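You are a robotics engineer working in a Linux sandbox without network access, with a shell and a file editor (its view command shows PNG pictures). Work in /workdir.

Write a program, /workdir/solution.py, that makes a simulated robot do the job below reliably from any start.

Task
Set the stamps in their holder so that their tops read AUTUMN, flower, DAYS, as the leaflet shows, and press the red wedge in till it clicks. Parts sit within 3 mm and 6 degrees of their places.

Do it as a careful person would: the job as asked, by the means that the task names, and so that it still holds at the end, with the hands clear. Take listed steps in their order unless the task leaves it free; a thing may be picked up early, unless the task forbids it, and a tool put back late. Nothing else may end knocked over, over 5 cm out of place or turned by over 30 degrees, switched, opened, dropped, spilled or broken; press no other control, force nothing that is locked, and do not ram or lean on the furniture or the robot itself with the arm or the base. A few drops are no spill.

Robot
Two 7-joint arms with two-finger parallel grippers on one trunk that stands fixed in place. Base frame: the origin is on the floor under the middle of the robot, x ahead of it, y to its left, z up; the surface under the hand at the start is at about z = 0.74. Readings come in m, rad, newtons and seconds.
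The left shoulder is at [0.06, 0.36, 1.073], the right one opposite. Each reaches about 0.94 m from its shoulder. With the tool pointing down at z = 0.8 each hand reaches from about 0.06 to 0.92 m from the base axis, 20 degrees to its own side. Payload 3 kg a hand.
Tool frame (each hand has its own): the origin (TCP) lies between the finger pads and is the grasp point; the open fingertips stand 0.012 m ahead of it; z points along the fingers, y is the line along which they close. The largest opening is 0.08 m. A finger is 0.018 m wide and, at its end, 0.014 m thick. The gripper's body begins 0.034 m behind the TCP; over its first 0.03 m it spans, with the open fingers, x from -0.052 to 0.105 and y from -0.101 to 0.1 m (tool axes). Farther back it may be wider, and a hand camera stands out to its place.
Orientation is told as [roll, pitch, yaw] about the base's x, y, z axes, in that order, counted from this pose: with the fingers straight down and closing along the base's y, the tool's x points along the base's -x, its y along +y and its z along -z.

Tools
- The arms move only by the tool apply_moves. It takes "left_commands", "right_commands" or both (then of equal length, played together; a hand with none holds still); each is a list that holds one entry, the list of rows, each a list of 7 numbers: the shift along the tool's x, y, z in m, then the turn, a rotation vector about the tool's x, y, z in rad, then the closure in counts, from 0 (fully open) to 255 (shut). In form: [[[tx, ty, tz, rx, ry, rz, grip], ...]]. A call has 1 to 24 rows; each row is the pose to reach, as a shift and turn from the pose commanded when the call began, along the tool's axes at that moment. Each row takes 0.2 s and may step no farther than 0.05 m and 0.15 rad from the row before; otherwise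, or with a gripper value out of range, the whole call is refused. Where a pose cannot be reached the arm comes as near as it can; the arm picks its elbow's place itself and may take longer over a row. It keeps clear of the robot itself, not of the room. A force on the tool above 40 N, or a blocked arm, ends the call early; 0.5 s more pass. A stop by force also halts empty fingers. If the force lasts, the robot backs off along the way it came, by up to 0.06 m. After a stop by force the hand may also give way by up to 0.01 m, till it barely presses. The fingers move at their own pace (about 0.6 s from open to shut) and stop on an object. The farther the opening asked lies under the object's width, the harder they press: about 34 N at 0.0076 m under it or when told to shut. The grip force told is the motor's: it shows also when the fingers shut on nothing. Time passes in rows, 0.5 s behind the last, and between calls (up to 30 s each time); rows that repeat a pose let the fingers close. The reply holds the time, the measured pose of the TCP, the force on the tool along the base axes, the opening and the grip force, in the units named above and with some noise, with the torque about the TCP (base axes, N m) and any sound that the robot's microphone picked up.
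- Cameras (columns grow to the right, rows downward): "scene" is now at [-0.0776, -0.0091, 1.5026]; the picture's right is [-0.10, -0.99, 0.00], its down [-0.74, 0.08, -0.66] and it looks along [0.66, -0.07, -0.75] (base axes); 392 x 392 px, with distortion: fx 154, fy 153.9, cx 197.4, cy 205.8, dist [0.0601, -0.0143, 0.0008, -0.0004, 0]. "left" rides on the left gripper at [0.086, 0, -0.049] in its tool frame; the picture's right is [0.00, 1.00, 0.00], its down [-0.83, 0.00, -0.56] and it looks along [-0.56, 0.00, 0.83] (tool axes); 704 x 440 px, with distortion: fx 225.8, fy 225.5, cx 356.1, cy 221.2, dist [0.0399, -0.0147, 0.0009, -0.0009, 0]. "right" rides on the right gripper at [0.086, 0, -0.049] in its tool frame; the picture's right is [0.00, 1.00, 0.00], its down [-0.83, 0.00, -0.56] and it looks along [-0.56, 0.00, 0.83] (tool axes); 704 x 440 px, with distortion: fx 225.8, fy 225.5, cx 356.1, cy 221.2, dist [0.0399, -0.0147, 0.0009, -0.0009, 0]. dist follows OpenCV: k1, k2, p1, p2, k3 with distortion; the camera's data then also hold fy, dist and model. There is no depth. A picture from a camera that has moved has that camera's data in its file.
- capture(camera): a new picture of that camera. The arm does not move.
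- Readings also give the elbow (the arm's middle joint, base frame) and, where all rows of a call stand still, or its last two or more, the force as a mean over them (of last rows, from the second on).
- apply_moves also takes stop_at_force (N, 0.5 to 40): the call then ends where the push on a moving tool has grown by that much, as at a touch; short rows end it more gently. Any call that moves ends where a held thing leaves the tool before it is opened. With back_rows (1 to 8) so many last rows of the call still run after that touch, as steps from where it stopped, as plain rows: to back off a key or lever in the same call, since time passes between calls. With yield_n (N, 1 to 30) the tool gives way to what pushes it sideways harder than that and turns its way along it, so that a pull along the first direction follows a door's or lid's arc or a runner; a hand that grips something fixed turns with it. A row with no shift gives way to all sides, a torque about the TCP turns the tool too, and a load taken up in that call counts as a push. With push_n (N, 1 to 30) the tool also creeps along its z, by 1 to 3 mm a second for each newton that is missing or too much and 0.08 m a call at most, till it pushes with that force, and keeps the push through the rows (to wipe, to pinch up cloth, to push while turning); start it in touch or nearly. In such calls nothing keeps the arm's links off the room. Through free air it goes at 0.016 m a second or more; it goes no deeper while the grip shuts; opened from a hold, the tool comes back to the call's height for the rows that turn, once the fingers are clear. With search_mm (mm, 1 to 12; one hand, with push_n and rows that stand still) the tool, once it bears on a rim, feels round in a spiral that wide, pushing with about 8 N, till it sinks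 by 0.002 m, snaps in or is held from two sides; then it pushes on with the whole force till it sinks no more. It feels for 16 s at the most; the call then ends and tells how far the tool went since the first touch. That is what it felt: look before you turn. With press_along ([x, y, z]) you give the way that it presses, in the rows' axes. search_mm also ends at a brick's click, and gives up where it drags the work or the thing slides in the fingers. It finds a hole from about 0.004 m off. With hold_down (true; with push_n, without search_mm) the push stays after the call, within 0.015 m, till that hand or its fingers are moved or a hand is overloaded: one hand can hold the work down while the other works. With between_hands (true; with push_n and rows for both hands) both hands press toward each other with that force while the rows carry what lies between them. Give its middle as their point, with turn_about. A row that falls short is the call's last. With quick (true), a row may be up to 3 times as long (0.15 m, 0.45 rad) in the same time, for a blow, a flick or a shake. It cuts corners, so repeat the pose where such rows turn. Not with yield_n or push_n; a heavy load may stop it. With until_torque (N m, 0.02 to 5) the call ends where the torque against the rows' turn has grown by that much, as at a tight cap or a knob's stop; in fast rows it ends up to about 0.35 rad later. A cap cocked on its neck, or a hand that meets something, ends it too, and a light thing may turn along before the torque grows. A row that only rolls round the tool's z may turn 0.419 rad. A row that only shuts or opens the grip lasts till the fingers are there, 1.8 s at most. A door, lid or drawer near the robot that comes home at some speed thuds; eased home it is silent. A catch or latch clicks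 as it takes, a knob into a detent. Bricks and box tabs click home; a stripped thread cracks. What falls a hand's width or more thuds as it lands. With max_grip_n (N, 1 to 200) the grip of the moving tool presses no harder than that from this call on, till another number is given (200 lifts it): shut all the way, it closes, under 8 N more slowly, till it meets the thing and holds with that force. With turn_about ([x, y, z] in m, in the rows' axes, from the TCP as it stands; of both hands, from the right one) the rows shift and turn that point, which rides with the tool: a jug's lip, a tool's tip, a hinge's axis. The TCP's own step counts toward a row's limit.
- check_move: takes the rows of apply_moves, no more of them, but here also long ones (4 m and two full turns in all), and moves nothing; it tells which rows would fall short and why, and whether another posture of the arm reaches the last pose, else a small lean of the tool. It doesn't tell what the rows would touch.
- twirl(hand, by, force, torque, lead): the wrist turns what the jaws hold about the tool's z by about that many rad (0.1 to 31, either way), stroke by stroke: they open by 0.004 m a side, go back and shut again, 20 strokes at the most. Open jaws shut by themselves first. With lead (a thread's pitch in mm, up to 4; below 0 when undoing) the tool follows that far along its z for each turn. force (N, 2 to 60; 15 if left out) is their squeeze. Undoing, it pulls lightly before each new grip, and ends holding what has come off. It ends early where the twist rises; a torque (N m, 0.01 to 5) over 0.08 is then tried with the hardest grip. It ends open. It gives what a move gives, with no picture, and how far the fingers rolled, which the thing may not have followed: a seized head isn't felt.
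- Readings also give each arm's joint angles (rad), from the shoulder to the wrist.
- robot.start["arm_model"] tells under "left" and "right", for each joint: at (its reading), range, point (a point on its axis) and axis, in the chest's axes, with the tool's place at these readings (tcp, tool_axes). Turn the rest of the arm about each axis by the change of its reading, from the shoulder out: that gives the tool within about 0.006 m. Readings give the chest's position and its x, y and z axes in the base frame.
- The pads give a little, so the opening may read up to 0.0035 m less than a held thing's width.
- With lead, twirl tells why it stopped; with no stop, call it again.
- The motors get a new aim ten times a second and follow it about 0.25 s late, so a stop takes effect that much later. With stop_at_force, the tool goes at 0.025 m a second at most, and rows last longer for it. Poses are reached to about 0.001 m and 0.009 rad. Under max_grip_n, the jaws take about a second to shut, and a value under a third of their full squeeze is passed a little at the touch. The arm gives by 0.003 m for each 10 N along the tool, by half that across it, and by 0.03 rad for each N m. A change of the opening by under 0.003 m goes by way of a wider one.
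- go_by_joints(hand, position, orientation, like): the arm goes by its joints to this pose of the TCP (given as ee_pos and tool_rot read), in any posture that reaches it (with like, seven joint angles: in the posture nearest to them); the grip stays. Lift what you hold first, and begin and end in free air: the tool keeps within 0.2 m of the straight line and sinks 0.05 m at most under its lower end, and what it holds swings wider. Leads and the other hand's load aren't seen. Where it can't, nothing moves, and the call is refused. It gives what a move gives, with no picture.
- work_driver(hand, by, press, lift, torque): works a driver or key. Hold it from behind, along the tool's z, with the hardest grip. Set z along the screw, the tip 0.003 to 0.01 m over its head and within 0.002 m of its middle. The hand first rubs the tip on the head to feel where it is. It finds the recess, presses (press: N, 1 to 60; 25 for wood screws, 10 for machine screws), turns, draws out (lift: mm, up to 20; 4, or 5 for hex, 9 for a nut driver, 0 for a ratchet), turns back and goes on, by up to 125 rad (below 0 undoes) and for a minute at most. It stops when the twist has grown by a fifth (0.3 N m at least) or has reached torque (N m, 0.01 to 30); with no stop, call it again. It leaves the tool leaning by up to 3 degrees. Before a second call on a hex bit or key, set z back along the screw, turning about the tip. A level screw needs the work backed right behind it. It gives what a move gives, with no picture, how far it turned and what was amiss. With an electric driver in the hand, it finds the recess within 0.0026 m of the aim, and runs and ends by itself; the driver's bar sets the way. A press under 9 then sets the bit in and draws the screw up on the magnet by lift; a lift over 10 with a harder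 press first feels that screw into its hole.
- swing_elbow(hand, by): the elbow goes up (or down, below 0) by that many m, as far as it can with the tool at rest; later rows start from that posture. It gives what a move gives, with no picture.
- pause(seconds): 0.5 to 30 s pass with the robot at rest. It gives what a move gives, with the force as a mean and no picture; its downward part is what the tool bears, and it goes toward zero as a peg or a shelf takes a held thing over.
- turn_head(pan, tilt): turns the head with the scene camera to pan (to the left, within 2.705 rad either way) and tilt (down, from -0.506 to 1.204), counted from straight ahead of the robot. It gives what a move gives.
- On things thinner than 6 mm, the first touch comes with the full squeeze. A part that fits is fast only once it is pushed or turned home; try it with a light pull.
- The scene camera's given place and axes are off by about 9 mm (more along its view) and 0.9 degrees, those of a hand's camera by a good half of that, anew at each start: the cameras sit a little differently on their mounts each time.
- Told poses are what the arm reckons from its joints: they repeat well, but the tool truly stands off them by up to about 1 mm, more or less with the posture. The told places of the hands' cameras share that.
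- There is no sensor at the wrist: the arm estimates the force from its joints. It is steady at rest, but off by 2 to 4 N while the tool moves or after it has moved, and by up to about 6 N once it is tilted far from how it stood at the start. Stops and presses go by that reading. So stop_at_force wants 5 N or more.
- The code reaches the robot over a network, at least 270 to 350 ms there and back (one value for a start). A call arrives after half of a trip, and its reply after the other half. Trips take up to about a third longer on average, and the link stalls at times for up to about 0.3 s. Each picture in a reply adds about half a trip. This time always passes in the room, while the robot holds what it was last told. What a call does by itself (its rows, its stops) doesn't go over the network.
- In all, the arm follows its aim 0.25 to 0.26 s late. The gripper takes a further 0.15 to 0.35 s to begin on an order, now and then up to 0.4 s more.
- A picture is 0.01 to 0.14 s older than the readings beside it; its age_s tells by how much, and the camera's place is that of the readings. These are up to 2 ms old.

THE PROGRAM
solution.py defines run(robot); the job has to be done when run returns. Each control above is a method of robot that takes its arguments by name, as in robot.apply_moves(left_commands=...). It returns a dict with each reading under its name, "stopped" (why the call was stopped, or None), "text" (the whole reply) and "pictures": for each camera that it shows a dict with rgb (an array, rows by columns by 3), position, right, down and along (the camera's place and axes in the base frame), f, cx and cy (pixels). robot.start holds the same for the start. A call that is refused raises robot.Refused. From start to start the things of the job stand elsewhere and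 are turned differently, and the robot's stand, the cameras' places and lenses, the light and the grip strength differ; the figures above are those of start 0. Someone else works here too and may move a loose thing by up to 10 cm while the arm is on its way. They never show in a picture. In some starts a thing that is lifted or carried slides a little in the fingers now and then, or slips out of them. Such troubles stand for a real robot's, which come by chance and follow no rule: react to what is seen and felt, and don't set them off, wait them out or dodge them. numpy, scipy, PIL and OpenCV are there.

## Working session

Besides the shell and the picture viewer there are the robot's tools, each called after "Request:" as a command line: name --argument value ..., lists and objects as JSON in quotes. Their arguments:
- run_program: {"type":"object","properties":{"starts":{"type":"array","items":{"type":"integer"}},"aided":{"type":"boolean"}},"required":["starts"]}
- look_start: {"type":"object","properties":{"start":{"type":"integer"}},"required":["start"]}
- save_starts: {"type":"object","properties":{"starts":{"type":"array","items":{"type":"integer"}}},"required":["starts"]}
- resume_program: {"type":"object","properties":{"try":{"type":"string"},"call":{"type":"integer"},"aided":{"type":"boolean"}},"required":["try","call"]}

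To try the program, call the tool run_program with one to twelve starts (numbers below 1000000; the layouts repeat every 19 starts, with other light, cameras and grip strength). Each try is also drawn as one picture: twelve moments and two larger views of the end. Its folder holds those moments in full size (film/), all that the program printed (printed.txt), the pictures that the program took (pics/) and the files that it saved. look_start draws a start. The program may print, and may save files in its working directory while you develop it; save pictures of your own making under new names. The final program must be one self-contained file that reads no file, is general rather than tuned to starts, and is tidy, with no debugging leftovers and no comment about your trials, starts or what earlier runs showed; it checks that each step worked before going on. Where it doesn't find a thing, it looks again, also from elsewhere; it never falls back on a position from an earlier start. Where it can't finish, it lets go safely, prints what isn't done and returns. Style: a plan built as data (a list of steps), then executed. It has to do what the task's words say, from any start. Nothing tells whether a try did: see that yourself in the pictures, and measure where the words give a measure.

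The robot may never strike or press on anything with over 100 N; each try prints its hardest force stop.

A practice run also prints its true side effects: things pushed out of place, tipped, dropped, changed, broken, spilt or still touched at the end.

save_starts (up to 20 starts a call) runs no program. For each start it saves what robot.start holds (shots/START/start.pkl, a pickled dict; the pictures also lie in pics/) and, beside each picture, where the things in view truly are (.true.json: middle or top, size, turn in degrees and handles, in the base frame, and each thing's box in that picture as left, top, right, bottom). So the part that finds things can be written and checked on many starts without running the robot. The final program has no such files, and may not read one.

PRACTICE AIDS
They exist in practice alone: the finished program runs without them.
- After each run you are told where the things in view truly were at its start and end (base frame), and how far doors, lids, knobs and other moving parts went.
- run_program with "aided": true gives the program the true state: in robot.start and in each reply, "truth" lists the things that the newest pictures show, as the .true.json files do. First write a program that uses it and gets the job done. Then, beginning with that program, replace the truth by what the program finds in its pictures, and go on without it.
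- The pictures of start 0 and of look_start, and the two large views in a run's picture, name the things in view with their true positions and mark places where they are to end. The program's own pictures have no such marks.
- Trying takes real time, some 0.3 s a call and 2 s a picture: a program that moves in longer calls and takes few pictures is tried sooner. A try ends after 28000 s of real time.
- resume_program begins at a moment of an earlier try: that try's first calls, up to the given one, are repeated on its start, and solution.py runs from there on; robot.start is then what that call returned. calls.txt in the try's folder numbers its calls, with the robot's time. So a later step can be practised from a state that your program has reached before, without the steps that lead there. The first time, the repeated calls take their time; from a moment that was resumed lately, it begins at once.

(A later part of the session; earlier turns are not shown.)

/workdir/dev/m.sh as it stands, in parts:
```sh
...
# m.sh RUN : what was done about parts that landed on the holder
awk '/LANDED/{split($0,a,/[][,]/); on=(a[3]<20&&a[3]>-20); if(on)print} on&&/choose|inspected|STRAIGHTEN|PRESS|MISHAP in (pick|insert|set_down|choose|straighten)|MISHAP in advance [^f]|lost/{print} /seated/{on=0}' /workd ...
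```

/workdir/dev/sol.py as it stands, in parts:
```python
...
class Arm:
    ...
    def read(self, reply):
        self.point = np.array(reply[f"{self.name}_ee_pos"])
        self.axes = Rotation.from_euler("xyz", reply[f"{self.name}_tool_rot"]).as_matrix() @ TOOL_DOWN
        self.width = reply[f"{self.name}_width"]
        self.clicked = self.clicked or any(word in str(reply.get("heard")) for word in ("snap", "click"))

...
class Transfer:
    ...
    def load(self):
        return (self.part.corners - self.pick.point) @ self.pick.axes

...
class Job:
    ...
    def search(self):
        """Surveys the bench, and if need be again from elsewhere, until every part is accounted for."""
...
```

Request:
run_program --starts '[106,107,108,109,110,111]' --aided true

```text
start 106: the program ran to its end; ended at 851 s after 484 calls; force stops 0; side effects: none; picture: runs/031_start106/film.png
truly, at the start (base frame, m): letter a stamp middle [0.553, 0.328, 0.776], turned 113.0 degrees; letter a stamp middle [0.591, 0.298, 0.776], turned 171.0 degrees; letter d stamp middle [0.784, 0.239, 0.776], turned 157.0 degrees; letter m stamp middle [0.589, 0.16, 0.776], turned -103.0 degrees; letter n stamp middle [0.796, 0.131, 0.776], turned -168.0 degrees; letter s stamp middle [0.538, 0.093, 0.776], turned 57.0 degrees; letter t stamp middle [0.615, 0.122, 0.776], turned 66.0 degrees; letter u stamp middle [0.531, 0.049, 0.776], turned 3.0 degrees; letter u stamp middle [0.71, 0.147, 0.776], turned -40.0 degrees; letter y stamp middle [0.798, -0.074, 0.776], turned 172.0 degrees; flower stamp middle [0.783, -0.225, 0.776], turned 84.0 degrees; locking wedge middle [0.548, -0.077, 0.776], turned -163.0 degrees; letter r stamp middle [0.69, -0.07,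 0.776], turned -81.0 degrees; stamp project board middle [0.68, 0.08, 0.755], turned -90.0 degrees; stamp holder middle [0.755, 0.08, 0.768], turned -90.0 degrees; letter o stamp middle [0.58, 0.23, 0.776], turned -104.0 degrees
truly, at the end (base frame, m): letter a stamp middle [0.754, 0.031, 0.78], turned -90.0 degrees; letter a stamp middle [0.755, 0.175, 0.78], turned -90.0 degrees; letter d stamp middle [0.755, 0.049, 0.78], turned -90.0 degrees; letter m stamp middle [0.754, 0.103, 0.78], turned -90.0 degrees; letter n stamp middle [0.754, 0.085, 0.78], turned 90.0 degrees; letter s stamp middle [0.755, -0.005, 0.78], turned -90.0 degrees; letter t stamp middle [0.755, 0.139, 0.78], turned -90.0 degrees; letter u stamp middle [0.754, 0.121, 0.78], turned -90.0 degrees; letter u stamp middle [0.754, 0.157, 0.78], turned -90.0 degrees; letter y stamp middle [0.755, 0.013, 0.78], turned -90.0 degrees; flower stamp middle [0.754, 0.067, 0.78], turned 90.0 degrees; locking wedge middle [0.755, -0.02, 0.783], turned -90.0 degrees; letter e stamp middle [0.635, 0.34, 0.776], turned -98.0 degrees; letter o stamp middle [0.58, 0.23, 0.776], turned -104.0 degrees; cloth middle [0.674, 0.583, 0.746], its own corners [[0.536, 0.685, 0.743], [0.535, 0.478, 0.745], [0.825, 0.503, 0.741], [0.812, 0.641, 0.741]], 59% lying open
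Trying again: the wedge doesn't go into the slot
The stamps are set and the wedge has clicked.

start 107: the program ran to its end; ended at 563 s after 338 calls; force stops 0; side effects: none; picture: runs/031_start107/film.png
truly, at the start (base frame, m): letter a stamp middle [0.549, 0.291, 0.776], turned -43.0 degrees; letter a stamp middle [0.656, 0.41, 0.776], turned 33.0 degrees; letter d stamp middle [0.758, 0.05, 0.776], turned 79.0 degrees; letter m stamp middle [0.601, 0.048, 0.776], turned 21.0 degrees; letter n stamp middle [0.482, 0.188, 0.776], turned -68.0 degrees; letter s stamp middle [0.787, 0.092, 0.776], turned -123.0 degrees; letter t stamp middle [0.541, 0.088, 0.776], turned 17.0 degrees; letter u stamp middle [0.661, -0.19, 0.776], turned -138.0 degrees; letter u stamp middle [0.647, -0.011, 0.776], turned -90.0 degrees; letter y stamp middle [0.518, -0.169, 0.776], turned 5.0 degrees; flower stamp middle [0.65, 0.171, 0.776], turned 71.0 degrees; locking wedge middle [0.573, -0.036, 0.776], turned 119.0 degrees; letter e stamp middle [0.585, 0.34, 0.776], turned -98.0 degrees; letter r stamp middle [0.64, -0.07, 0.776], turned -81.0 degrees; letter o stamp middle [0.53, 0.23, 0.776], turned -104.0 degrees; stamp holder middle [0.705, 0.08, 0.768], turned -90.0 degrees
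truly, at the end (base frame, m): letter a stamp middle [0.704, 0.178, 0.78], turned -90.0 degrees; letter a stamp middle [0.704, 0.034, 0.78], turned -90.0 degrees; letter d stamp middle [0.704, 0.052, 0.78], turned -90.0 degrees; letter m stamp middle [0.704, 0.106, 0.78], turned -90.0 degrees; letter n stamp middle [0.704, 0.088, 0.78], turned -90.0 degrees; letter s stamp middle [0.704, -0.002, 0.78], turned -90.0 degrees; letter t stamp middle [0.704, 0.142, 0.78], turned -90.0 degrees; letter u stamp middle [0.704, 0.124, 0.78], turned -90.0 degrees; letter u stamp middle [0.704, 0.16, 0.78], turned -90.0 degrees; letter y stamp middle [0.705, 0.016, 0.78], turned -90.0 degrees; flower stamp middle [0.704, 0.07, 0.78], turned 90.0 degrees; locking wedge middle [0.705, -0.019, 0.783], turned 92.0 degrees; letter e stamp middle [0.585, 0.34, 0.776], turned -98.0 degrees; cloth middle [0.624, 0.583, 0.746], its own corners [[0.486, 0.685, 0.743], [0.485, 0.478, 0.745], [0.775, 0.503, 0.741], [0.761, 0.642, 0.741]], 59% lying open; letter o stamp middle [0.53, 0.23, 0.776], turned -104.0 degrees
The stamps are set and the wedge has clicked.

start 108: the program ran to its end; ended at 657 s after 393 calls; force stops 0; side effects: none; picture: runs/031_start108/film.png
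truly, at the start (base frame, m): letter a stamp middle [0.57, 0.192, 0.776], turned -11.0 degrees; letter a stamp middle [0.524, 0.271, 0.776], turned -26.0 degrees; letter d stamp middle [0.699, 0.317, 0.776], turned -148.0 degrees; letter m stamp middle [0.759, 0.054, 0.776], turned -59.0 degrees; letter n stamp middle [0.705, 0.389, 0.776], turned 78.0 degrees; letter s stamp middle [0.508, 0.04, 0.776], turned -141.0 degrees; letter t stamp middle [0.647, -0.138, 0.776], turned 99.0 degrees; letter u stamp middle [0.51, -0.172, 0.776], turned -96.0 degrees; letter u stamp middle [0.628, 0.143, 0.776], turned -4.0 degrees; letter y stamp middle [0.54, -0.221, 0.776], turned -93.0 degrees; flower stamp middle [0.643, -0.023, 0.776], turned -99.0 degrees; locking wedge middle [0.622, 0.035, 0.776], turned 29.0 degrees; letter o stamp middle [0.53, 0.23, 0.776], turned -104.0 degrees; letter e stamp middle [0.585, 0.34, 0.776], turned -98.0 degrees; letter r stamp middle [0.64, -0.07, 0.776], turned -81.0 degrees; stamp holder middle [0.705, 0.08, 0.768], turned -90.0 degrees
truly, at the end (base frame, m): letter a stamp middle [0.705, 0.176, 0.78], turned -90.0 degrees; letter a stamp middle [0.705, 0.032, 0.78], turned -90.0 degrees; letter d stamp middle [0.704, 0.05, 0.78], turned -90.0 degrees; letter m stamp middle [0.705, 0.104, 0.78], turned -90.0 degrees; letter n stamp middle [0.705, 0.086, 0.78], turned 90.0 degrees; letter s stamp middle [0.705, -0.005, 0.78], turned -91.0 degrees; letter t stamp middle [0.704, 0.14, 0.78], turned -90.0 degrees; letter u stamp middle [0.705, 0.122, 0.78], turned -90.0 degrees; letter u stamp middle [0.705, 0.158, 0.78], turned -90.0 degrees; letter y stamp middle [0.705, 0.014, 0.78], turned -90.0 degrees; flower stamp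 middle [0.705, 0.068, 0.78], turned -90.0 degrees; locking wedge middle [0.705, -0.021, 0.783], turned -90.0 degrees; letter e stamp middle [0.585, 0.34, 0.776], turned -98.0 degrees; cloth middle [0.624, 0.583, 0.746], its own corners [[0.486, 0.685, 0.743], [0.485, 0.478, 0.745], [0.775, 0.503, 0.741], [0.762, 0.641, 0.741]], 59% lying open; letter o stamp middle [0.53, 0.23, 0.776], turned -104.0 degrees
Trying again: stopped in row 10 (left hand): the held thing left the tool; the commanded pose is now the measured one
The stamps are set and the wedge has clicked.

start 109: the program ran to its end; ended at 686 s after 406 calls; force stops 0; side effects: none; picture: runs/031_start109/film.png
truly, at the start (base frame, m): letter a stamp middle [0.596, 0.468, 0.776], turned -109.0 degrees; letter a stamp middle [0.48, 0.297, 0.776], turned -128.0 degrees; letter d stamp middle [0.633, 0.212, 0.776], turned -14.0 degrees; letter m stamp middle [0.631, 0.161, 0.776], turned 67.0 degrees; letter n stamp middle [0.479, 0.009, 0.776], turned -76.0 degrees; letter s stamp middle [0.663, -0.21, 0.776], turned -13.0 degrees; letter t stamp middle [0.607, 0.026, 0.776], turned 155.0 degrees; letter u stamp middle [0.773, 0.029, 0.776], turned 57.0 degrees; letter u stamp middle [0.486, -0.144, 0.776], turned 122.0 degrees; letter y stamp middle [0.415, 0.07, 0.751], turned -114.0 degrees; flower stamp middle [0.438, 0.172, 0.749], turned 132.0 degrees; locking wedge middle [0.555, 0.119, 0.776], turned 169.0 degrees; letter e stamp middle [0.585, 0.39, 0.776], turned -98.0 degrees; letter o stamp middle [0.53, 0.28, 0.776], turned -104.0 degrees; letter r stamp middle [0.64, -0.02, 0.776], turned -81.0 degrees; stamp project board middle [0.63, 0.13, 0.755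], turned -90.0 degrees
truly, at the end (base frame, m): letter a stamp middle [0.705, 0.083, 0.78], turned -90.0 degrees; letter a stamp middle [0.705, 0.227, 0.78], turned -90.0 degrees; letter d stamp middle [0.705, 0.101, 0.78], turned -90.0 degrees; letter m stamp middle [0.705, 0.155, 0.78], turned -90.0 degrees; letter n stamp middle [0.705, 0.137, 0.78], turned -90.0 degrees; letter s stamp middle [0.705, 0.047, 0.78], turned -90.0 degrees; letter t stamp middle [0.706, 0.191, 0.78], turned -90.0 degrees; letter u stamp middle [0.705, 0.209, 0.78], turned -90.0 degrees; letter u stamp middle [0.706, 0.173, 0.78], turned -90.0 degrees; letter y stamp middle [0.705, 0.065, 0.78], turned -90.0 degrees; flower stamp middle [0.705, 0.119, 0.78], turned 90.0 degrees; locking wedge middle [0.705, 0.03, 0.783], turned -91.0 degrees; letter e stamp middle [0.585, 0.39, 0.776], turned -98.0 degrees; letter o stamp middle [0.53, 0.28, 0.776], turned -104.0 degrees
The stamps are set and the wedge has clicked.

start 110: the program ran to its end; ended at 524 s after 300 calls; force stops 0; side effects: none; picture: runs/031_start110/film.png
truly, at the start (base frame, m): letter a stamp middle [0.587, 0.128, 0.776], turned -13.0 degrees; letter a stamp middle [0.521, 0.068, 0.776], turned 34.0 degrees; letter d stamp middle [0.61, -0.053, 0.776], turned -101.0 degrees; letter m stamp middle [0.711, 0.138, 0.776], turned -121.0 degrees; letter n stamp middle [0.557, -0.128, 0.776], turned 60.0 degrees; letter s stamp middle [0.528, -0.076, 0.776], turned -11.0 degrees; letter t stamp middle [0.443, -0.029, 0.758], turned -27.0 degrees; letter u stamp middle [0.667, 0.149, 0.776], turned -19.0 degrees; letter u stamp middle [0.522, -0.252, 0.776], turned 93.0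 degrees; letter y stamp middle [0.509, 0.026, 0.776], turned -132.0 degrees; flower stamp middle [0.544, -0.349, 0.776], turned 64.0 degrees; locking wedge middle [0.622, 0.068, 0.776], turned -27.0 degrees; letter e stamp middle [0.585, 0.24, 0.776], turned -98.0 degrees; letter o stamp middle [0.53, 0.13, 0.776], turned -104.0 degrees; letter r stamp middle [0.64, -0.17, 0.776], turned -81.0 degrees; stamp project board middle [0.63, -0.02, 0.755], turned -90.0 degrees
truly, at the end (base frame, m): letter a stamp middle [0.705, 0.076, 0.78], turned -90.0 degrees; letter a stamp middle [0.705, -0.068, 0.78], turned -90.0 degrees; letter d stamp middle [0.704, -0.05, 0.78], turned -90.0 degrees; letter m stamp middle [0.704, 0.004, 0.78], turned -90.0 degrees; letter n stamp middle [0.705, -0.014, 0.78], turned 90.0 degrees; letter s stamp middle [0.704, -0.104, 0.78], turned -90.0 degrees; letter t stamp middle [0.705, 0.04, 0.78], turned -90.0 degrees; letter u stamp middle [0.705, 0.058, 0.78], turned -90.0 degrees; letter u stamp middle [0.704, 0.022, 0.78], turned -90.0 degrees; letter y stamp middle [0.705, -0.086, 0.78], turned -90.0 degrees; flower stamp middle [0.705, -0.032, 0.78], turned 90.0 degrees; locking wedge middle [0.705, -0.12, 0.783], turned 90.0 degrees; cloth middle [0.624, 0.483, 0.746], its own corners [[0.486, 0.585, 0.743], [0.485, 0.378, 0.745], [0.775, 0.403, 0.741], [0.761, 0.542, 0.741]], 59% lying open; letter e stamp middle [0.585, 0.24, 0.776], turned -98.0 degrees
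The stamps are set and the wedge has clicked.

start 111: the program ran to its end; ended at 742 s after 411 calls; force stops 0; side effects: none; picture: runs/031_start111/film.png
truly, at the start (base frame, m): letter a stamp middle [0.636, 0.326, 0.776], turned -102.0 degrees; letter a stamp middle [0.484, 0.117, 0.776], turned 0.0 degrees; letter d stamp middle [0.61, 0.371, 0.776], turned 151.0 degrees; letter m stamp middle [0.759, 0.182, 0.776], turned -37.0 degrees; letter n stamp middle [0.565, 0.109, 0.776], turned -30.0 degrees; letter s stamp middle [0.575, -0.231, 0.776], turned 128.0 degrees; letter t stamp middle [0.674, -0.288, 0.776], turned -95.0 degrees; letter u stamp middle [0.531, -0.22, 0.776], turned 34.0 degrees; letter u stamp middle [0.707, -0.247, 0.776], turned -152.0 degrees; letter y stamp middle [0.56, 0.036, 0.776], turned 144.0 degrees; flower stamp middle [0.6, 0.064, 0.776], turned 121.0 degrees; locking wedge middle [0.775, -0.102, 0.776], turned 70.0 degrees; letter e stamp middle [0.585, 0.29, 0.776], turned -98.0 degrees; letter o stamp middle [0.53, 0.18, 0.776], turned -104.0 degrees; letter r stamp middle [0.64, -0.12, 0.776], turned -81.0 degrees; stamp project board middle [0.63, 0.03, 0.755], turned -90.0 degrees
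truly, at the end (base frame, m): letter a stamp middle [0.704, 0.128, 0.78], turned -90.0 degrees; letter a stamp middle [0.705, -0.016, 0.78], turned -90.0 degrees; letter d stamp middle [0.705, 0.002, 0.78], turned -90.0 degrees; letter m stamp middle [0.705, 0.056, 0.78], turned -90.0 degrees; letter n stamp middle [0.705, 0.038, 0.78], turned -90.0 degrees; letter s stamp middle [0.705, -0.052, 0.78], turned -90.0 degrees; letter t stamp middle [0.705, 0.092, 0.78], turned -90.0 degrees; letter u stamp middle [0.705, 0.074, 0.78], turned -90.0 degrees; letter u stamp middle [0.705, 0.11, 0.78], turned -90.0 degrees; letter y stamp middle [0.704, -0.034, 0.78], turned -90.0 degrees; flower stamp middle [0.705, 0.02, 0.78], turned 90.0 degrees; locking wedge middle [0.705, -0.067, 0.783], turned 90.0 degrees; cloth middle [0.624, 0.533, 0.746], its own corners [[0.486, 0.635, 0.743], [0.485, 0.428, 0.745], [0.775, 0.453, 0.741], [0.761, 0.592, 0.741]], 59% lying open; letter e stamp middle [0.585, 0.29, 0.776], turned -98.0 degrees; letter o stamp middle [0.53, 0.18, 0.776], turned -104.0 degrees
Trying again: stopped in row 14 (right hand): the held thing left the tool; the commanded pose is now the measured one
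The stamps are set and the wedge has clicked.
```

```bash
cd /workdir && for s in 106 107 108 109 110 111; do echo == $s; grep -E "^CENTRED|WEDGE OFF" runs/031_start$s/log.txt | sed -E 's/ U-.* Y/ .. Y/'; awk '/^WEDGE OFF/{f=1} f' runs/031_start$s/log.txt | grep -E "^    #[0-9]+ [0-9]+s|MISHAP|PRESS" | sed -E 's/ q4,7=[^ ]+//' | cut -c1-150 | head -$([ $s = 106 ] && echo 11 || echo 4); done
```

```text
== 106
CENTRED holder [0.755, 0.081, 0.768] A-95.0 .. Y67.0 S87.0
WEDGE OFF 0.0045 106
    #408 692s r n1 p[755.0, -29.6, 855.2] r[0.0, -0.0, 90.0] f[0.6, 1.0, -0.2] w21.5 
    #409 695s r n15 F p[756.3, -30.0, 814.6] r[0.0, -0.0, 90.0] f[0.7, -0.2, 2.3] w21.5 {'stopped': 'touch'}
    #410 696s r n6 F p[756.0, -29.7, 814.5] r[0.0, -0.0, 90.0] f[0.6, -0.8, 2.6] w21.5 {'stopped': 'touch'}
    #411 698s r n1 p[754.8, -30.1, 825.9] r[0.0, -0.0, 90.0] f[0.3, 0.4, -0.4] w21.5 
    #412 699s r n1 p[755.7, -30.0, 825.7] r[0.0, 0.0, 90.0] f[0.3, 0.3, -0.3] w21.5 
    #413 701s r n9 F p[757.0, -30.6, 814.5] r[-0.0, 0.0, 90.0] f[-0.5, 0.2, 1.6] w21.5 {'stopped': 'touch'}
    #414 702s r n6 F p[756.7, -30.3, 814.3] r[0.0, 0.0, 90.0] f[-1.1, 0.4, 1.8] w21.5 {'stopped': 'touch'}
    #415 703s r n1 p[756.0, -30.3, 824.4] r[0.0, 0.0, 90.0] f[0.0, 0.4, -0.9] w21.5 
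    #416 704s r n1 p[753.1, -30.7, 825.8] r[0.0, -0.0, 90.0] f[0.2, -0.7, -0.8] w21.5 
    #417 706s r n9 F p[754.4, -30.8, 814.4] r[0.0, -0.0, 90.0] f[0.2, -1.1, 1.1] w21.5 {'stopped': 'touch'}
    #418 708s r n6 F p[754.4, -30.5, 814.3] r[-0.0, -0.0, 90.0] f[0.0, -1.2, 2.0] w21.5 {'stopped': 'touch'}
== 107
CENTRED holder [0.704, 0.081, 0.768] A-96.0 .. Y66.0 S84.0
WEDGE OFF -0.0045 107
    #329 542s l n1 p[703.9, -18.3, 855.6] r[0.0, -0.0, -90.0] f[-0.1, -0.1, 0.0] w21.4 
    #330 546s l n15 F p[704.2, -18.9, 799.2] r[-0.0, -0.0, -90.0] f[0.2, -2.5, 2.6] w21.4 {'stopped': 'touch'}
    #331 548s l n1 p[704.6, -18.3, 798.5] r[-0.0, -0.0, -90.0] f[-1.1, -0.5, 0.8] w31.4 
    #332 549s l n2 p[703.5, -18.5, 853.8] r[0.0, -0.0, -90.0] f[-1.0, 0.3, -0.5] w31.4 
== 108
CENTRED holder [0.705, 0.081, 0.768] A-96.0 .. Y66.0 S85.0
WEDGE OFF 0.0015 108
    #367 611s l n1 p[705.0, -25.6, 855.4] r[0.0, 0.0, -90.0] f[-1.4, 1.6, -2.8] w21.3 
    #368 615s l n15 F p[705.3, -24.0, 798.2] r[0.0, 0.0, -90.0] f[-2.4, 5.2, -1.5] w21.3 {'stopped': 'touch', 'heard': 'snap'}
    #369 617s l n1 p[705.2, -24.0, 798.2] r[0.0, -0.0, -90.0] f[-0.6, 0.8, -2.6] w31.3 
    #370 618s l n2 p[704.9, -25.6, 853.3] r[0.0, 0.0, -90.0] f[0.6, 2.0, -2.4] w31.3 
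== 109
CENTRED holder [0.705, 0.131, 0.768] A-95.0 .. Y67.0 S85.0
WEDGE OFF -0.0015 109
    #397 665s r n1 p[705.4, 27.1, 854.5] r[0.0, 0.0, 90.0] f[-1.0, 0.6, 2.3] w21.1 
    #398 669s r n14 F p[705.0, 27.5, 798.0] r[0.0, 0.0, 90.0] f[-0.8, 0.7, 1.2] w21.1 {'stopped': 'touch'}
    #399 670s r n1 p[705.0, 27.6, 798.0] r[0.0, 0.0, 90.0] f[-0.5, 0.7, 0.3] w31.3 
    #400 672s r n2 p[704.0, 27.7, 853.4] r[0.0, 0.0, 90.0] f[0.3, -0.4, 0.3] w31.3 
== 110
CENTRED holder [0.705, -0.019, 0.768] A-96.0 .. Y66.0 S84.0
WEDGE OFF 0.003 110
    #296 513s r n1 p[704.2, -125.3, 854.8] r[-0.0, -0.0, 90.0] f[-1.1, 0.5, 1.4] w21.4 
    #297 517s r n14 F p[704.3, -124.2, 798.8] r[-0.0, -0.0, 90.0] f[0.8, 2.4, 0.5] w21.4 {'stopped': 'touch', 'heard': 'snap'}
    #298 518s r n1 p[704.3, -125.8, 798.5] r[0.0, 0.0, 90.0] f[0.4, 1.4, -0.6] w31.5 
    #299 520s r n2 p[703.6, -125.8, 854.0] r[0.0, 0.0, 90.0] f[0.1, 0.9, 0.3] w31.5 
== 111
CENTRED holder [0.704, 0.031, 0.768] A-96.0 .. Y67.0 S85.0
WEDGE OFF -0.003 111
    #398 714s r n1 p[704.5, -70.7, 854.6] r[-0.0, 0.0, 90.0] f[1.7, -1.0, -1.2] w21.1 
    #399 716s r n14 F p[705.2, -70.5, 830.9] r[-0.0, 0.0, 90.0] f[1.8, -1.2, 0.4] w21.1 {'stopped': 'touch'}
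    #400 719s r n10 F p[705.2, -73.6, 799.2] r[0.0, 0.0, 90.0] f[1.5, -3.1, 0.1] w21.1 {'stopped': 'touch', 'heard': 'snap'}
    #401 720s r n1 p[704.8, -71.5, 798.9] r[0.0, 0.0, 90.0] f[1.2, 0.2, 0.0] w31.2 {'heard': 'pop'}
```

```bash
cd /workdir && grep -l "pop" runs/*/log.txt; grep -ho "'heard': '[^']*'" runs/*/log.txt | sort | uniq -c; echo; awk '/^WEDGE OFF/{f=1} f' runs/031_start111/log.txt | sed -E 's/ q4,7=[^ ]+//' | cut -c1-170; grep -c "pop" runs/029*/calls.txt | tr '\n' ' '; tail -5 runs/031_start111/calls.txt | cut -c1-250
```

```text
runs/011_start42/log.txt
runs/011_start50/log.txt
runs/012_start40/log.txt
runs/013_start67/log.txt
runs/031_start111/log.txt
      5 'heard': 'pop'
     57 'heard': 'snap'
      2 'heard': 'thud'

WEDGE OFF -0.003 111
    #397 pic 86 {'camera': 'right'}
    #398 714s r n1 p[704.5, -70.7, 854.6] r[-0.0, 0.0, 90.0] f[1.7, -1.0, -1.2] w21.1 
    #399 716s r n14 F p[705.2, -70.5, 830.9] r[-0.0, 0.0, 90.0] f[1.8, -1.2, 0.4] w21.1 {'stopped': 'touch'}
    #400 719s r n10 F p[705.2, -73.6, 799.2] r[0.0, 0.0, 90.0] f[1.5, -3.1, 0.1] w21.1 {'stopped': 'touch', 'heard': 'snap'}
    #401 720s r n1 p[704.8, -71.5, 798.9] r[0.0, 0.0, 90.0] f[1.2, 0.2, 0.0] w31.2 {'heard': 'pop'}
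    #402 722s r n2 p[704.2, -71.2, 854.9] r[0.0, 0.0, 90.0] f[-0.6, -0.9, 0.9] w31.2 
  holder holder [704.2, 30.7, 768.5] yaw -90 up 1 [true holder err [-0.8, -0.3, 0.5] yaw -90.0 tilt 0]
    #403 725s r n12 p[624.8, -118.7, 829.5] r[0.0, -0.0, -0.0] f[0.8, -1.3, 0.2] w31.2 
    #404 pic 87 {'camera': 'right'}
    #405 729s r n9 p[513.1, 182.1, 828.9] r[0.0, -0.0, 0.0] f[0.0, -2.6, -0.4] w31.2 
    #406 pic 88 {'camera': 'right'}
    #407 734s r n20 p[358.2, -466.9, 993.1] r[0.0, 0.0, 0.0] f[0.2, -1.1, -1.4] w31.2 
    #408 735s r n1 p[351.2, -499.9, 1001.9] r[0.0, 0.0, 0.0] f[1.4, 0.8, -0.4] w31.2 
    #409 738s l n10 p[570.8, 291.3, 829.9] r[0.0, 0.0, 0.0] f[-0.3, -0.4, -0.6] w31.2 
    #410 pic 89 {'camera': 'left'}
    #411 742s l n10 p[349.1, 499.9, 999.4] r[-0.0, -0.0, 0.0] f[1.7, -1.1, -0.7] w31.2 
END real 1291 cpu 96
runs/029_start120/calls.txt:0 runs/029_start121/calls.txt:0 runs/029_start122/calls.txt:0 runs/029_start123/calls.txt:0 runs/029_start124/calls.txt:0 runs/029_start125/calls.txt:0 runs/029_start126/calls.txt:0 runs/029_start127/calls.txt:0 runs/029_start128/calls.txt:0 runs/029_start129/calls.txt:0 407 734.3 s apply_moves
408 735.4 s apply_moves
409 738.3 s apply_moves
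410 738.7 s capture
411 741.9 s apply_moves
```

```bash
cd /workdir && awk '/^ADVANCE 10/{f=1} /^CHECK_ROW/{f=0} f' runs/031_start106/log.txt | sed -E 's/ q4,7=[^ ]+//' | cut -c1-190 | tail -32; grep ^ROW runs/031_start106/log.txt
```

```text
    #456 801s l n18 p[530.0, -80.9, 829.6] r[0.0, 0.0, 14.0] f[0.6, 1.2, -3.7] w79.6 
    #457 pic 92 {'camera': 'left'}
    #458 805s l n12 p[542.1, -62.8, 830.4] r[0.0, 0.0, -76.0] f[-1.3, -0.2, -2.1] w79.6 
    #459 pic 93 {'camera': 'left'}
    #460 809s l n12 p[560.2, -73.5, 829.9] r[-0.0, 0.0, -165.0] f[-1.4, 1.2, -1.3] w79.6 
    #461 pic 94 {'camera': 'left'}
  inspected wedge [545.9, -77.1, 776.0] yaw 14 up 1 [true wedge err [-0.1, -0.1, 0.0] yaw -164.0 tilt 0] -> wedge [545.5, -77.7, 776.0] yaw 16 up 1 [true wedge err [-0.5, -0.7, 0.0] yaw -164
ADVANCE 11 wedge t=809
  choose wedge [545.5, -77.7, 776.0] yaw 16 up 1 [true wedge err [-0.5, -0.7, 0.0] yaw -164.0 tilt 0] -> SLOT left pick [541.2, -78.9, 792.0] -164/-10 put [755.2, -25.9, 799.0] -90/-10 w0.02
    #464 814s l n1 p[560.1, -73.6, 829.9] r[0.0, 0.0, -165.0] f[-0.3, 0.6, -2.5] w36.3 
    #465 815s l n2 p[541.3, -79.2, 863.6] r[-0.0, -10.0, -164.0] f[-1.0, 1.4, -3.5] w36.3 
    #466 pic 95 {'camera': 'left'}
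  choose wedge [545.5, -77.7, 776.0] yaw 16 up 1 [true wedge err [-0.5, -0.7, 0.0] yaw -164.0 tilt 0] -> SLOT left pick [541.2, -78.9, 792.0] -164/-10 put [755.2, -25.9, 799.0] -90/-10 w0.02
    #469 818s l n1 p[540.7, -79.8, 863.5] r[0.0, -10.0, -164.0] f[0.6, 2.1, -2.8] w36.3 
    #470 822s l n15 F p[541.5, -78.4, 792.0] r[0.0, -10.0, -164.0] f[1.2, 0.8, 0.6] w36.3 
    #471 824s l n1 p[541.4, -78.8, 792.2] r[0.0, -10.0, -164.0] f[0.5, 1.2, 0.0] w21.5 
  gripped holder [0.755, 0.081, 0.768] A-95.0 T-59.0 U-41.0 M-23.0 N-5.0 flower13.0 D31.0 A49.0 Y67.0 S87.0
    #472 827s l n13 p[755.2, -25.3, 870.8] r[-0.0, -10.0, -90.0] f[0.2, 0.7, -3.3] w21.5 
    #473 pic 96 {'camera': 'left'}
    #474 829s l n1 p[755.2, -25.3, 870.9] r[-0.0, -10.0, -90.0] f[-0.1, 1.4, -3.6] w21.5 
    #475 833s l n18 F p[754.5, -25.1, 798.8] r[0.0, -10.0, -90.0] f[-2.2, 2.2, 0.8] w21.5 {'stopped': 'touch', 'heard': 'snap'}
    #476 835s l n1 p[754.9, -26.2, 798.9] r[-0.0, -10.0, -90.0] f[0.6, 2.2, -2.3] w31.4 
    #477 836s l n2 p[754.1, -26.1, 869.6] r[-0.0, -10.0, -90.0] f[0.4, 0.6, -1.8] w31.4 
  holder holder [754.5, 79.1, 768.5] yaw -90 up 1 [true holder err [-0.5, -0.9, 0.5] yaw -90.0 tilt 0]
    #478 840s l n12 p[618.9, 338.4, 830.7] r[0.0, 0.0, 0.0] f[0.9, 0.3, -3.9] w31.4 
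    #479 pic 97 {'camera': 'left'}
    #480 844s l n12 p[674.7, -70.5, 829.8] r[0.0, 0.0, 0.0] f[-0.4, 1.8, -1.9] w31.4 
    #481 pic 98 {'camera': 'left'}
    #482 847s l n9 p[563.6, 229.1, 829.2] r[0.0, 0.0, -0.0] f[-1.0, -1.1, -1.1] w31.4 
    #483 pic 99 {'camera': 'left'}
    #484 851s l n11 p[349.6, 499.2, 999.1] r[-0.0, -0.0, -0.0] f[1.8, -0.1, -1.7] w31.4 
END real 1452 cpu 68
ROW A[0.3, -1.0] U[0.0, -1.2] T[0.1, -1.2] U[-0.0, -1.2] M[-0.1, -1.2] N[-0.1, -1.4] flower[-0.1, -1.4] D[-0.1, -1.4] A[-0.2, -1.4] Y[0.5, -1.8] S[0.3, -3.7]
```

```bash
cd /workdir && for r in 011_start42 011_start50 012_start40 013_start67; do echo == $r; grep -n -B3 -A2 "'pop'" runs/$r/log.txt | sed -E 's/ q4,7=[^ ]+//' | cut -c1-200; done
```

```text
== 011_start42
382-    #354 626s r n1 p[755.0, -68.2, 927.6] r[-0.0, -35.0, 86.0] f[-1.5, -0.3, 1.0] w36.0 
383-    #355 631s r n20 F p[754.7, -68.4, 827.6] r[0.0, -35.0, 86.0] f[-0.1, 0.5, 0.5] w36.0 
384-    #356 633s r n3 F p[754.6, -68.5, 812.5] r[0.0, -35.0, 86.0] f[-0.2, 1.6, 1.5] w36.0 
385:    #357 634s r n1 p[754.7, -68.5, 813.0] r[0.0, -35.0, 85.0] f[0.2, 0.7, 1.4] w20.8 {'heard': 'pop'}
386-    #358 639s r n19 p[525.6, 100.4, 827.6] r[0.0, 55.0, 150.0] f[-0.9, 0.3, 0.1] w20.8 
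387-    #359 pic 66 {'camera': 'right'}
== 011_start50
331-    #303 pic 61 {'camera': 'left'}
332-    #304 484s l n1 p[705.1, -23.5, 854.5] r[0.0, -0.0, -90.0] f[-0.3, 0.0, 0.3] w21.4 
333-    #305 488s l n13 F p[705.4, -24.0, 798.5] r[0.0, -0.0, -90.0] f[-1.4, -0.1, 1.8] w21.4 {'stopped': 'touch', 'heard': 'snap'}
334:    #306 490s l n1 p[705.4, -24.1, 798.5] r[0.0, -0.0, -90.0] f[0.1, -0.6, 0.9] w31.5 {'heard': 'pop'}
335-    #307 491s l n2 p[704.8, -23.6, 854.0] r[0.0, -0.0, -90.0] f[-2.1, 0.4, 1.1] w31.5 
336-  holder holder [705.1, 79.1, 768.5] yaw -90 up 1 [true holder err [0.1, -1.9, 0.5] yaw -90.0 tilt 0]
== 012_start40
358-    #330 pic 70 {'camera': 'left'}
359-    #331 560s l n1 p[705.0, 24.6, 855.2] r[-0.0, 0.0, -90.0] f[0.1, 0.9, -0.7] w21.6 
360-    #332 563s l n13 F p[704.6, 25.8, 799.0] r[-0.0, -0.0, -90.0] f[-1.0, 2.3, 1.4] w21.6 {'stopped': 'touch', 'heard': 'snap'}
361:    #333 565s l n1 p[704.8, 24.7, 799.1] r[-0.0, -0.0, -90.0] f[-0.7, 1.0, 0.5] w31.5 {'heard': 'pop'}
362-    #334 566s l n2 p[703.6, 24.9, 855.4] r[0.0, -0.0, -90.0] f[0.6, 0.0, 0.1] w31.5 
363-  holder holder [704.4, 129.8, 768.5] yaw -90 up 1 [true holder err [-0.6, -0.2, 0.5] yaw -90.0 tilt 0]
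== 013_start67
450-    #414 pic 92 {'camera': 'left'}
451-    #415 723s l n1 p[755.4, 27.4, 855.2] r[0.0, -0.0, -90.0] f[0.1, -0.6, -0.9] w21.2 
452-    #416 727s l n13 F p[754.9, 26.9, 798.8] r[-0.0, -0.0, -90.0] f[-1.0, -0.9, -0.3] w21.2 {'stopped': 'touch', 'heard': 'snap'}
453:    #417 728s l n1 p[755.7, 28.0, 798.9] r[-0.0, -0.0, -90.0] f[1.8, 0.3, -2.5] w31.3 {'heard': 'pop'}
454-    #418 730s l n2 p[754.7, 28.2, 854.4] r[-0.0, -0.0, -90.0] f[1.3, -1.0, 0.2] w31.3 
455-  holder holder [755.0, 130.6, 768.5] yaw -90 up 1 [true holder err [0.0, -0.4, 0.5] yaw -90.0 tilt 0]
```

```bash
cd /workdir && awk '/^ADVANCE 10/{f=1} /^CENTRE$/{exit} f' runs/031_start106/log.txt | sed -E 's/ q4,7=[^ ]+//' | cut -c1-190 | tail -14; python3 - <<'EOF'
import pickle
R=pickle.load(open('runs/031_start111/rec.pkl','rb'))
for m,kw,rep in R:
    if rep.get('heard'): print(m, rep['text'][:900].replace('\n',' | ')); print('---')
EOF
```

```text
    #363 614s l n1 p[538.7, 93.7, 792.3] r[-0.0, -0.0, 57.0] f[-0.5, -1.0, -0.3] w21.5 
  gripped 
    #364 618s l n20 p[723.1, 10.1, 852.2] r[0.0, -0.0, -68.0] f[-1.3, 1.8, -1.8] w21.5 
    #365 620s l n3 p[754.7, -5.1, 852.4] r[0.0, 0.0, -90.0] f[-0.2, -0.3, -0.7] w21.5 
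    #366 pic 68 {'camera': 'left'}
    #367 622s l n1 p[755.4, -11.3, 852.4] r[0.0, 0.0, -90.0] f[-1.4, 0.7, -2.2] w21.5 
    #368 626s l n15 F p[755.5, -10.8, 799.3] r[0.0, 0.0, -90.0] f[-0.7, -0.7, -1.3] w21.5 {'stopped': 'touch'}
    #369 628s l n6 F p[754.5, -0.4, 801.0] r[0.0, -1.0, -90.0] f[-0.3, -0.7, -1.6] w21.5 {'stopped': 'touch'}
    #370 629s l n3 F p[754.5, -0.1, 796.2] r[-1.0, -0.0, -91.0] f[-0.2, -0.9, -1.8] w21.5 {'stopped': 'touch'}
    #371 631s l n1 p[755.4, 1.8, 796.2] r[0.0, -0.0, -90.0] f[-0.5, -1.0, -3.2] w31.4 
    #372 632s l n2 p[755.3, 1.8, 852.3] r[0.0, -0.0, -90.0] f[0.7, 2.2, -2.2] w31.4 
    #373 pic 69 {'camera': 'left'}
  holder holder [755.1, 79.1, 768.5] yaw -90 up 1 [true holder err [0.1, -1.9, 0.5] yaw -90.0 tilt 0]
  seated 10: S [754.8, -7.2, 780.0] yaw -90 up 1 [true S err [-0.2, -1.2, 0.0] yaw -90.0 tilt 0]
apply_moves clock: 718.9 | left_ee_pos: [0.35, 0.4996, 0.9995] | left_tool_rot: [-0.003, 0.0, 0.003] | left_ft_force: [1.1, -0.8, -0.2] | left_wrist_torque: [0.08, 0.14, -0.02] | left_width: 0.0312 | left_grasp_force: 0.0 | left_joint angles: [-0.859, -0.684, 0.436, 2.85, 0.335, 0.955, -0.707] | left_elbow: [-0.006, 0.23, 1.3649] | right_ee_pos: [0.7052, -0.0736, 0.7992] | right_tool_rot: [0.004, 0.0, 1.567] | right_ft_force: [1.5, -3.1, 0.1] | right_wrist_torque: [0.2, 0.16, 0.15] | right_width: 0.0211 | right_grasp_force: 43.9 | right_joint angles: [-2.096, -1.084, 2.307, 1.471, 0.894, 0.998, -1.593] | right_elbow: [0.266, -0.1271, 1.1721] | right joints allow a turn about the tool's z of: [3.665, -2.269] | chest position: [-0.0001, -0.0, 1.0728] | chest axes: [[1.0, 0.0, 0.0001], [0.0, 1.0, 0.0001], [-0.0001, -0.0001, 1.0]] | head pan, tilt: [0.084, 0.801] | heard: snap | stopped in row 10 (right hand): the force on the tool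 changed by as 
---
apply_moves clock: 720.5 | left_ee_pos: [0.3501, 0.4996, 0.9995] | left_tool_rot: [-0.003, 0.0, 0.003] | left_ft_force: [1.5, -1.3, -0.2] | left_wrist_torque: [0.1, 0.17, -0.07] | left_width: 0.0312 | left_grasp_force: 0.0 | left_joint angles: [-0.859, -0.684, 0.436, 2.85, 0.335, 0.955, -0.707] | left_elbow: [-0.006, 0.23, 1.3649] | right_ee_pos: [0.7048, -0.0715, 0.7989] | right_tool_rot: [0.004, 0.0, 1.567] | right_ft_force: [1.2, 0.2, 0.0] | right_wrist_torque: [0.13, 0.0, 0.12] | right_width: 0.0312 | right_grasp_force: 0.1 | right_joint angles: [-2.094, -1.086, 2.309, 1.466, 0.894, 1.0, -1.59] | right_elbow: [0.2662, -0.126, 1.1709] | right joints allow a turn about the tool's z of: [3.665, -2.269] | chest position: [-0.0, -0.0, 1.0728] | chest axes: [[1.0, 0.0, 0.0], [0.0, 1.0, 0.0], [0.0, 0.0, 1.0]] | head pan, tilt: [0.084, 0.801] | heard: pop
---
```

```bash
cd /workdir && cp solution.py dev/keep.py && cat > solution.py <<'EOF'
import numpy as np
def run(robot):
    s = robot.start
    h = min(("left", "right"), key=lambda h: s[h + "_ee_pos"][2])
    def show(tag, r):
        print(tag, np.round(np.array(r[h + "_ee_pos"]) * 1000, 1), r[h + "_ft_force"], r[h + "_width"], "heard", r.get("heard"), str(r["stopped"])[:40])
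    def truth(tag):
        T = robot.capture(camera=h)["truth"] + robot.capture(camera="scene")["truth"]
        print(tag, {t["name"]: (t["centre"], t["tilt"]) for t in T if "wedge" in t["name"] or "holder" in t["name"] or "letter s" in t["name"]})
    def mv(rows, **k): return robot.apply_moves(**{h + "_commands": [rows]}, **k)
    show("start", s); truth("t0")
    show("shut", mv([[0, 0, 0, 0, 0, 0, 255]] * 3, max_grip_n=7))
    show("pull", mv([[0, 0, -0.001 * i, 0, 0, 0, 255] for i in range(1, 8)], stop_at_force=8))
    truth("t1")
EOF
ls runs/031_start111; sed -n 398,402p runs/031_start111/calls.txt; sed -n 296,299p runs/031_start110/calls.txt
```

```text
calls.txt
film
film.png
log.txt
pics
printed.txt
rec.pkl
solution.py
398 713.5 s apply_moves
399 716.0 s apply_moves
400 718.9 s apply_moves
401 720.5 s apply_moves
402 721.7 s apply_moves
296 513.0 s apply_moves
297 516.8 s apply_moves
298 518.4 s apply_moves
299 519.7 s apply_moves
```

Request:
resume_program --try "031_start111" --call 401 --aided true

```text
start 111: the program ran to its end; ended at 728 s after 6 calls; force stops 0; side effects: stamp wedge is still touched; picture: runs/032_start111/film.png
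truly, at the start (base frame, m): letter a stamp middle [0.636, 0.326, 0.776], turned -102.0 degrees; letter a stamp middle [0.484, 0.117, 0.776], turned 0.0 degrees; letter d stamp middle [0.61, 0.371, 0.776], turned 151.0 degrees; letter m stamp middle [0.759, 0.182, 0.776], turned -37.0 degrees; letter n stamp middle [0.565, 0.109, 0.776], turned -30.0 degrees; letter s stamp middle [0.575, -0.231, 0.776], turned 128.0 degrees; letter t stamp middle [0.674, -0.288, 0.776], turned -95.0 degrees; letter u stamp middle [0.531, -0.22, 0.776], turned 34.0 degrees; letter u stamp middle [0.707, -0.247, 0.776], turned -152.0 degrees; letter y stamp middle [0.56, 0.036, 0.776], turned 144.0 degrees; flower stamp middle [0.6, 0.064, 0.776], turned 121.0 degrees; locking wedge middle [0.775, -0.102, 0.776], turned 70.0 degrees; letter e stamp middle [0.585, 0.29, 0.776], turned -98.0 degrees; letter o stamp middle [0.53, 0.18, 0.776], turned -104.0 degrees; letter r stamp middle [0.64, -0.12, 0.776], turned -81.0 degrees; stamp project board middle [0.63, 0.03, 0.755], turned -90.0 degrees
truly, at the end (base frame, m): letter a stamp middle [0.704, 0.129, 0.781], turned -90.0 degrees; letter a stamp middle [0.705, -0.015, 0.785], turned -90.0 degrees; letter d stamp middle [0.705, 0.003, 0.784], turned -90.0 degrees; letter m stamp middle [0.705, 0.057, 0.783], turned -90.0 degrees; letter n stamp middle [0.705, 0.039, 0.783], turned -90.0 degrees; letter s stamp middle [0.705, -0.051, 0.786], turned -90.0 degrees; letter t stamp middle [0.705, 0.093, 0.782], turned -90.0 degrees; letter u stamp middle [0.705, 0.075, 0.782], turned -90.0 degrees; letter u stamp middle [0.705, 0.111, 0.781], turned -90.0 degrees; letter y stamp middle [0.705, -0.033, 0.785], turned -90.0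 degrees; flower stamp middle [0.705, 0.021, 0.784], turned 90.0 degrees; locking wedge middle [0.705, -0.069, 0.789], turned 90.0 degrees; letter r stamp middle [0.64, -0.12, 0.776], turned -81.0 degrees; stamp holder middle [0.705, 0.031, 0.772], turned -90.0 degrees; stamp project board middle [0.63, 0.03, 0.755], turned -90.0 degrees; title stamp leaflet middle [0.917, 0.038, 0.873], turned -89.0 degrees
start [704.7 -71.4 799. ] [1.2, 0.2, 0.0] 0.0312 heard pop None
t0 {'letter s stamp': ([0.705, -0.052, 0.78], 0), 'locking wedge': ([0.705, -0.067, 0.783], 0), 'stamp holder': ([0.705, 0.031, 0.768], 0)}
shut [704.7 -71.4 799. ] [1.1, 0.1, 0.1] 0.0218 heard None None
pull [705.  -72.7 805.3] [1.2, -2.8, -3.1] 0.0218 heard snap None
t1 {'letter s stamp': ([0.705, -0.051, 0.786], 2), 'locking wedge': ([0.705, -0.069, 0.789], 2), 'stamp holder': ([0.705, 0.031, 0.772], 2)}
```

Request:
resume_program --try "031_start110" --call 298 --aided true

```text
start 110: the program ran to its end; ended at 526 s after 6 calls; force stops 0; side effects: stamp wedge is still touched; picture: runs/033_start110/film.png
truly, at the start (base frame, m): letter a stamp middle [0.587, 0.128, 0.776], turned -13.0 degrees; letter a stamp middle [0.521, 0.068, 0.776], turned 34.0 degrees; letter d stamp middle [0.61, -0.053, 0.776], turned -101.0 degrees; letter m stamp middle [0.711, 0.138, 0.776], turned -121.0 degrees; letter n stamp middle [0.557, -0.128, 0.776], turned 60.0 degrees; letter s stamp middle [0.528, -0.076, 0.776], turned -11.0 degrees; letter t stamp middle [0.443, -0.029, 0.758], turned -27.0 degrees; letter u stamp middle [0.667, 0.149, 0.776], turned -19.0 degrees; letter u stamp middle [0.522, -0.252, 0.776], turned 93.0 degrees; letter y stamp middle [0.509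, 0.026, 0.776], turned -132.0 degrees; flower stamp middle [0.544, -0.349, 0.776], turned 64.0 degrees; locking wedge middle [0.622, 0.068, 0.776], turned -27.0 degrees; letter e stamp middle [0.585, 0.24, 0.776], turned -98.0 degrees; letter o stamp middle [0.53, 0.13, 0.776], turned -104.0 degrees; letter r stamp middle [0.64, -0.17, 0.776], turned -81.0 degrees; stamp project board middle [0.63, -0.02, 0.755], turned -90.0 degrees
truly, at the end (base frame, m): letter a stamp middle [0.705, 0.076, 0.78], turned -90.0 degrees; letter a stamp middle [0.704, -0.068, 0.78], turned -90.0 degrees; letter d stamp middle [0.704, -0.05, 0.78], turned -90.0 degrees; letter m stamp middle [0.704, 0.004, 0.78], turned -90.0 degrees; letter n stamp middle [0.705, -0.014, 0.78], turned 90.0 degrees; letter s stamp middle [0.704, -0.104, 0.78], turned -90.0 degrees; letter t stamp middle [0.705, 0.04, 0.78], turned -90.0 degrees; letter u stamp middle [0.705, 0.058, 0.78], turned -90.0 degrees; letter u stamp middle [0.704, 0.022, 0.78], turned -90.0 degrees; letter y stamp middle [0.705, -0.086, 0.78], turned -90.0 degrees; flower stamp middle [0.705, -0.032, 0.78], turned 90.0 degrees; locking wedge middle [0.704, -0.12, 0.79], turned 90.0 degrees; letter r stamp middle [0.64, -0.17, 0.776], turned -81.0 degrees; stamp holder middle [0.705, -0.02, 0.768], turned -90.0 degrees; stamp project board middle [0.63, -0.02, 0.755], turned -90.0 degrees; title stamp leaflet middle [0.917, -0.08, 0.873], turned -91.0 degrees
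start [ 704.6 -125.8  798.6] [0.4, 1.4, -0.6] 0.0315 heard None None
t0 {'letter s stamp': ([0.704, -0.104, 0.78], 0), 'locking wedge': ([0.705, -0.12, 0.783], 0), 'stamp holder': ([0.705, -0.02, 0.768], 0)}
shut [ 704.7 -125.7  798.6] [-0.3, 1.3, -0.8] 0.0219 heard None None
pull [ 703.9 -125.3  805.3] [-0.1, 0.5, -0.7] 0.0219 heard pop None
t1 {'letter s stamp': ([0.704, -0.104, 0.78], 0), 'locking wedge': ([0.704, -0.12, 0.79], 0), 'stamp holder': ([0.705, -0.02, 0.768], 0)}
```

```bash
cd /workdir && cat > dev/zz7.py <<'EOF'
import glob,re,sys,numpy as np
rows=[]
for f in sorted(sum((glob.glob(f'/workdir/runs/{p}_start*/log.txt') for p in sys.argv[1:]),[])):
    L=open(f).read().split('\n')
    for i,l in enumerate(L):
        if l.startswith('  holder holder'):
            blk=[]
            j=i-1
            while j>0 and not L[j].startswith('  gripped') and not L[j].startswith('ADV'): blk.append(L[j]); j-=1
            F=[b for b in blk[::-1] if ' F p' in b]
            m=re.search(r'seated (\d+): (\w+)',L[i+1]) if i+1<len(L) else None
            if len(F)>=3 and m:
                P=[np.array(eval(re.search(r' p(\[[^]]*\])',b).group(1))) for b in F[-3:]]
                tilt=eval(re.search(r' r(\[[^]]*\])',F[-1]).group(1))[1]
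                rows.append((f[14:27],int(m.group(1)),P[0][2]-P[2][2],P[1][2]-P[0][2],P[1][1]-P[0][1],tilt,len(F)))
A=np.array([r[2:] for r in rows],float)
print(len(rows),'first-final z, lift, slide')
for k in range(3): print(np.round(np.percentile(A[:,k],[0,5,25,50,75,95,100]),1))
for r in rows:
    if r[4]>9.3 or r[4]<3.5 or abs(r[2])>2.5: print(r[0],r[1],np.round(r[2:],1))
EOF
python3 dev/zz7.py 030 031 | head -50
```

```text
132 first-final z, lift, slide
[-0.9 -0.3 -0.1  0.   0.1  2.9  3.1]
[0.3 0.8 1.3 1.6 1.9 2.3 2.5]
[ 4.7  5.4  6.8  7.6  8.9 10.2 11.2]
030_start100/ 10 [3.  1.4 8.8 0.  3. ]
030_start101/ 7 [ 0.   2.2 10.6 -0.   4. ]
030_start101/ 8 [-0.2  1.9  9.5 -0.   4. ]
030_start101/ 9 [-0.2  1.7 10.  -0.   3. ]
030_start101/ 10 [ 2.9  1.5 10.1  0.   3. ]
030_start102/ 8 [ 0.   2.3  9.4 -1.   3. ]
030_start102/ 10 [ 3.   1.6 10.  -0.   3. ]
030_start103/ 0 [ 0.2  1.2 10.2  0.   3. ]
030_start103/ 9 [0.1 1.  9.7 0.  3. ]
030_start103/ 10 [ 3.1  1.3 10.2  0.   3. ]
030_start104/ 6 [-0.1  1.3  9.4  0.   3. ]
030_start104/ 10 [3.  1.4 9.8 0.  3. ]
030_start105/ 8 [0.2 1.7 9.7 0.  3. ]
030_start105/ 9 [ 0.   1.  10.3 -0.   3. ]
030_start105/ 10 [ 3.   1.8 11.2 -0.   7. ]
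031_start106/ 1 [-0.3  1.5  9.9 -0.   3. ]
031_start106/ 7 [0.3 2.  9.4 0.  3. ]
031_start106/ 9 [ -0.1   1.1  10.3 -10.    3. ]
031_start106/ 10 [ 3.1  1.7 10.4 -0.   3. ]
031_start107/ 10 [ 3.   1.9  9.  -1.   3. ]
031_start108/ 8 [-0.1  1.6  9.6 -0.   3. ]
031_start108/ 10 [2.9 1.5 9.2 0.  3. ]
031_start109/ 10 [  2.8   1.6  11.1 -20.    3. ]
031_start110/ 10 [2.9 0.8 9.3 0.  3. ]
031_start111/ 8 [-0.1  1.4  9.7 -0.   3. ]
031_start111/ 9 [-0.1  0.8  9.6  0.   3. ]
031_start111/ 10 [2.8 1.2 9.5 0.  3. ]
```

```bash
cd /workdir && echo "first-push snaps / presses:"; for f in runs/0{18,19,20,27,28,30,31}_start*/log.txt; do p=$(grep -c "  PRESS" $f); s=$(grep -c "'snap'" $f); echo "$p $s"; done | sort | uniq -c; for s in 107 109; do awk '/  PRESS/{f=1} f' runs/031_start$s/log.txt | grep -E " F p" | sed -E 's/ q4,7=[^ ]+//' | cut -c1-150; done
```

```text
first-push snaps / presses:
      2  
      3 0 0
     15 0 1
      4 1 1
    #335 555s l n14 F p[704.2, -15.8, 813.2] r[0.0, -0.0, -90.0] f[-1.1, 0.3, 2.9] w0.0 {'stopped': 'touch'}
    #403 678s r n14 F p[705.5, 31.0, 813.1] r[0.0, 0.0, 90.0] f[-0.1, -0.8, 3.8] w0.0 {'stopped': 'touch'}grep: runs/019_start*/log.txt: No such file or directory
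grep: runs/019_start*/log.txt: No such file or directory
grep: runs/020_start*/log.txt: No such file or directory
grep: runs/020_start*/log.txt: No such file or directory
```

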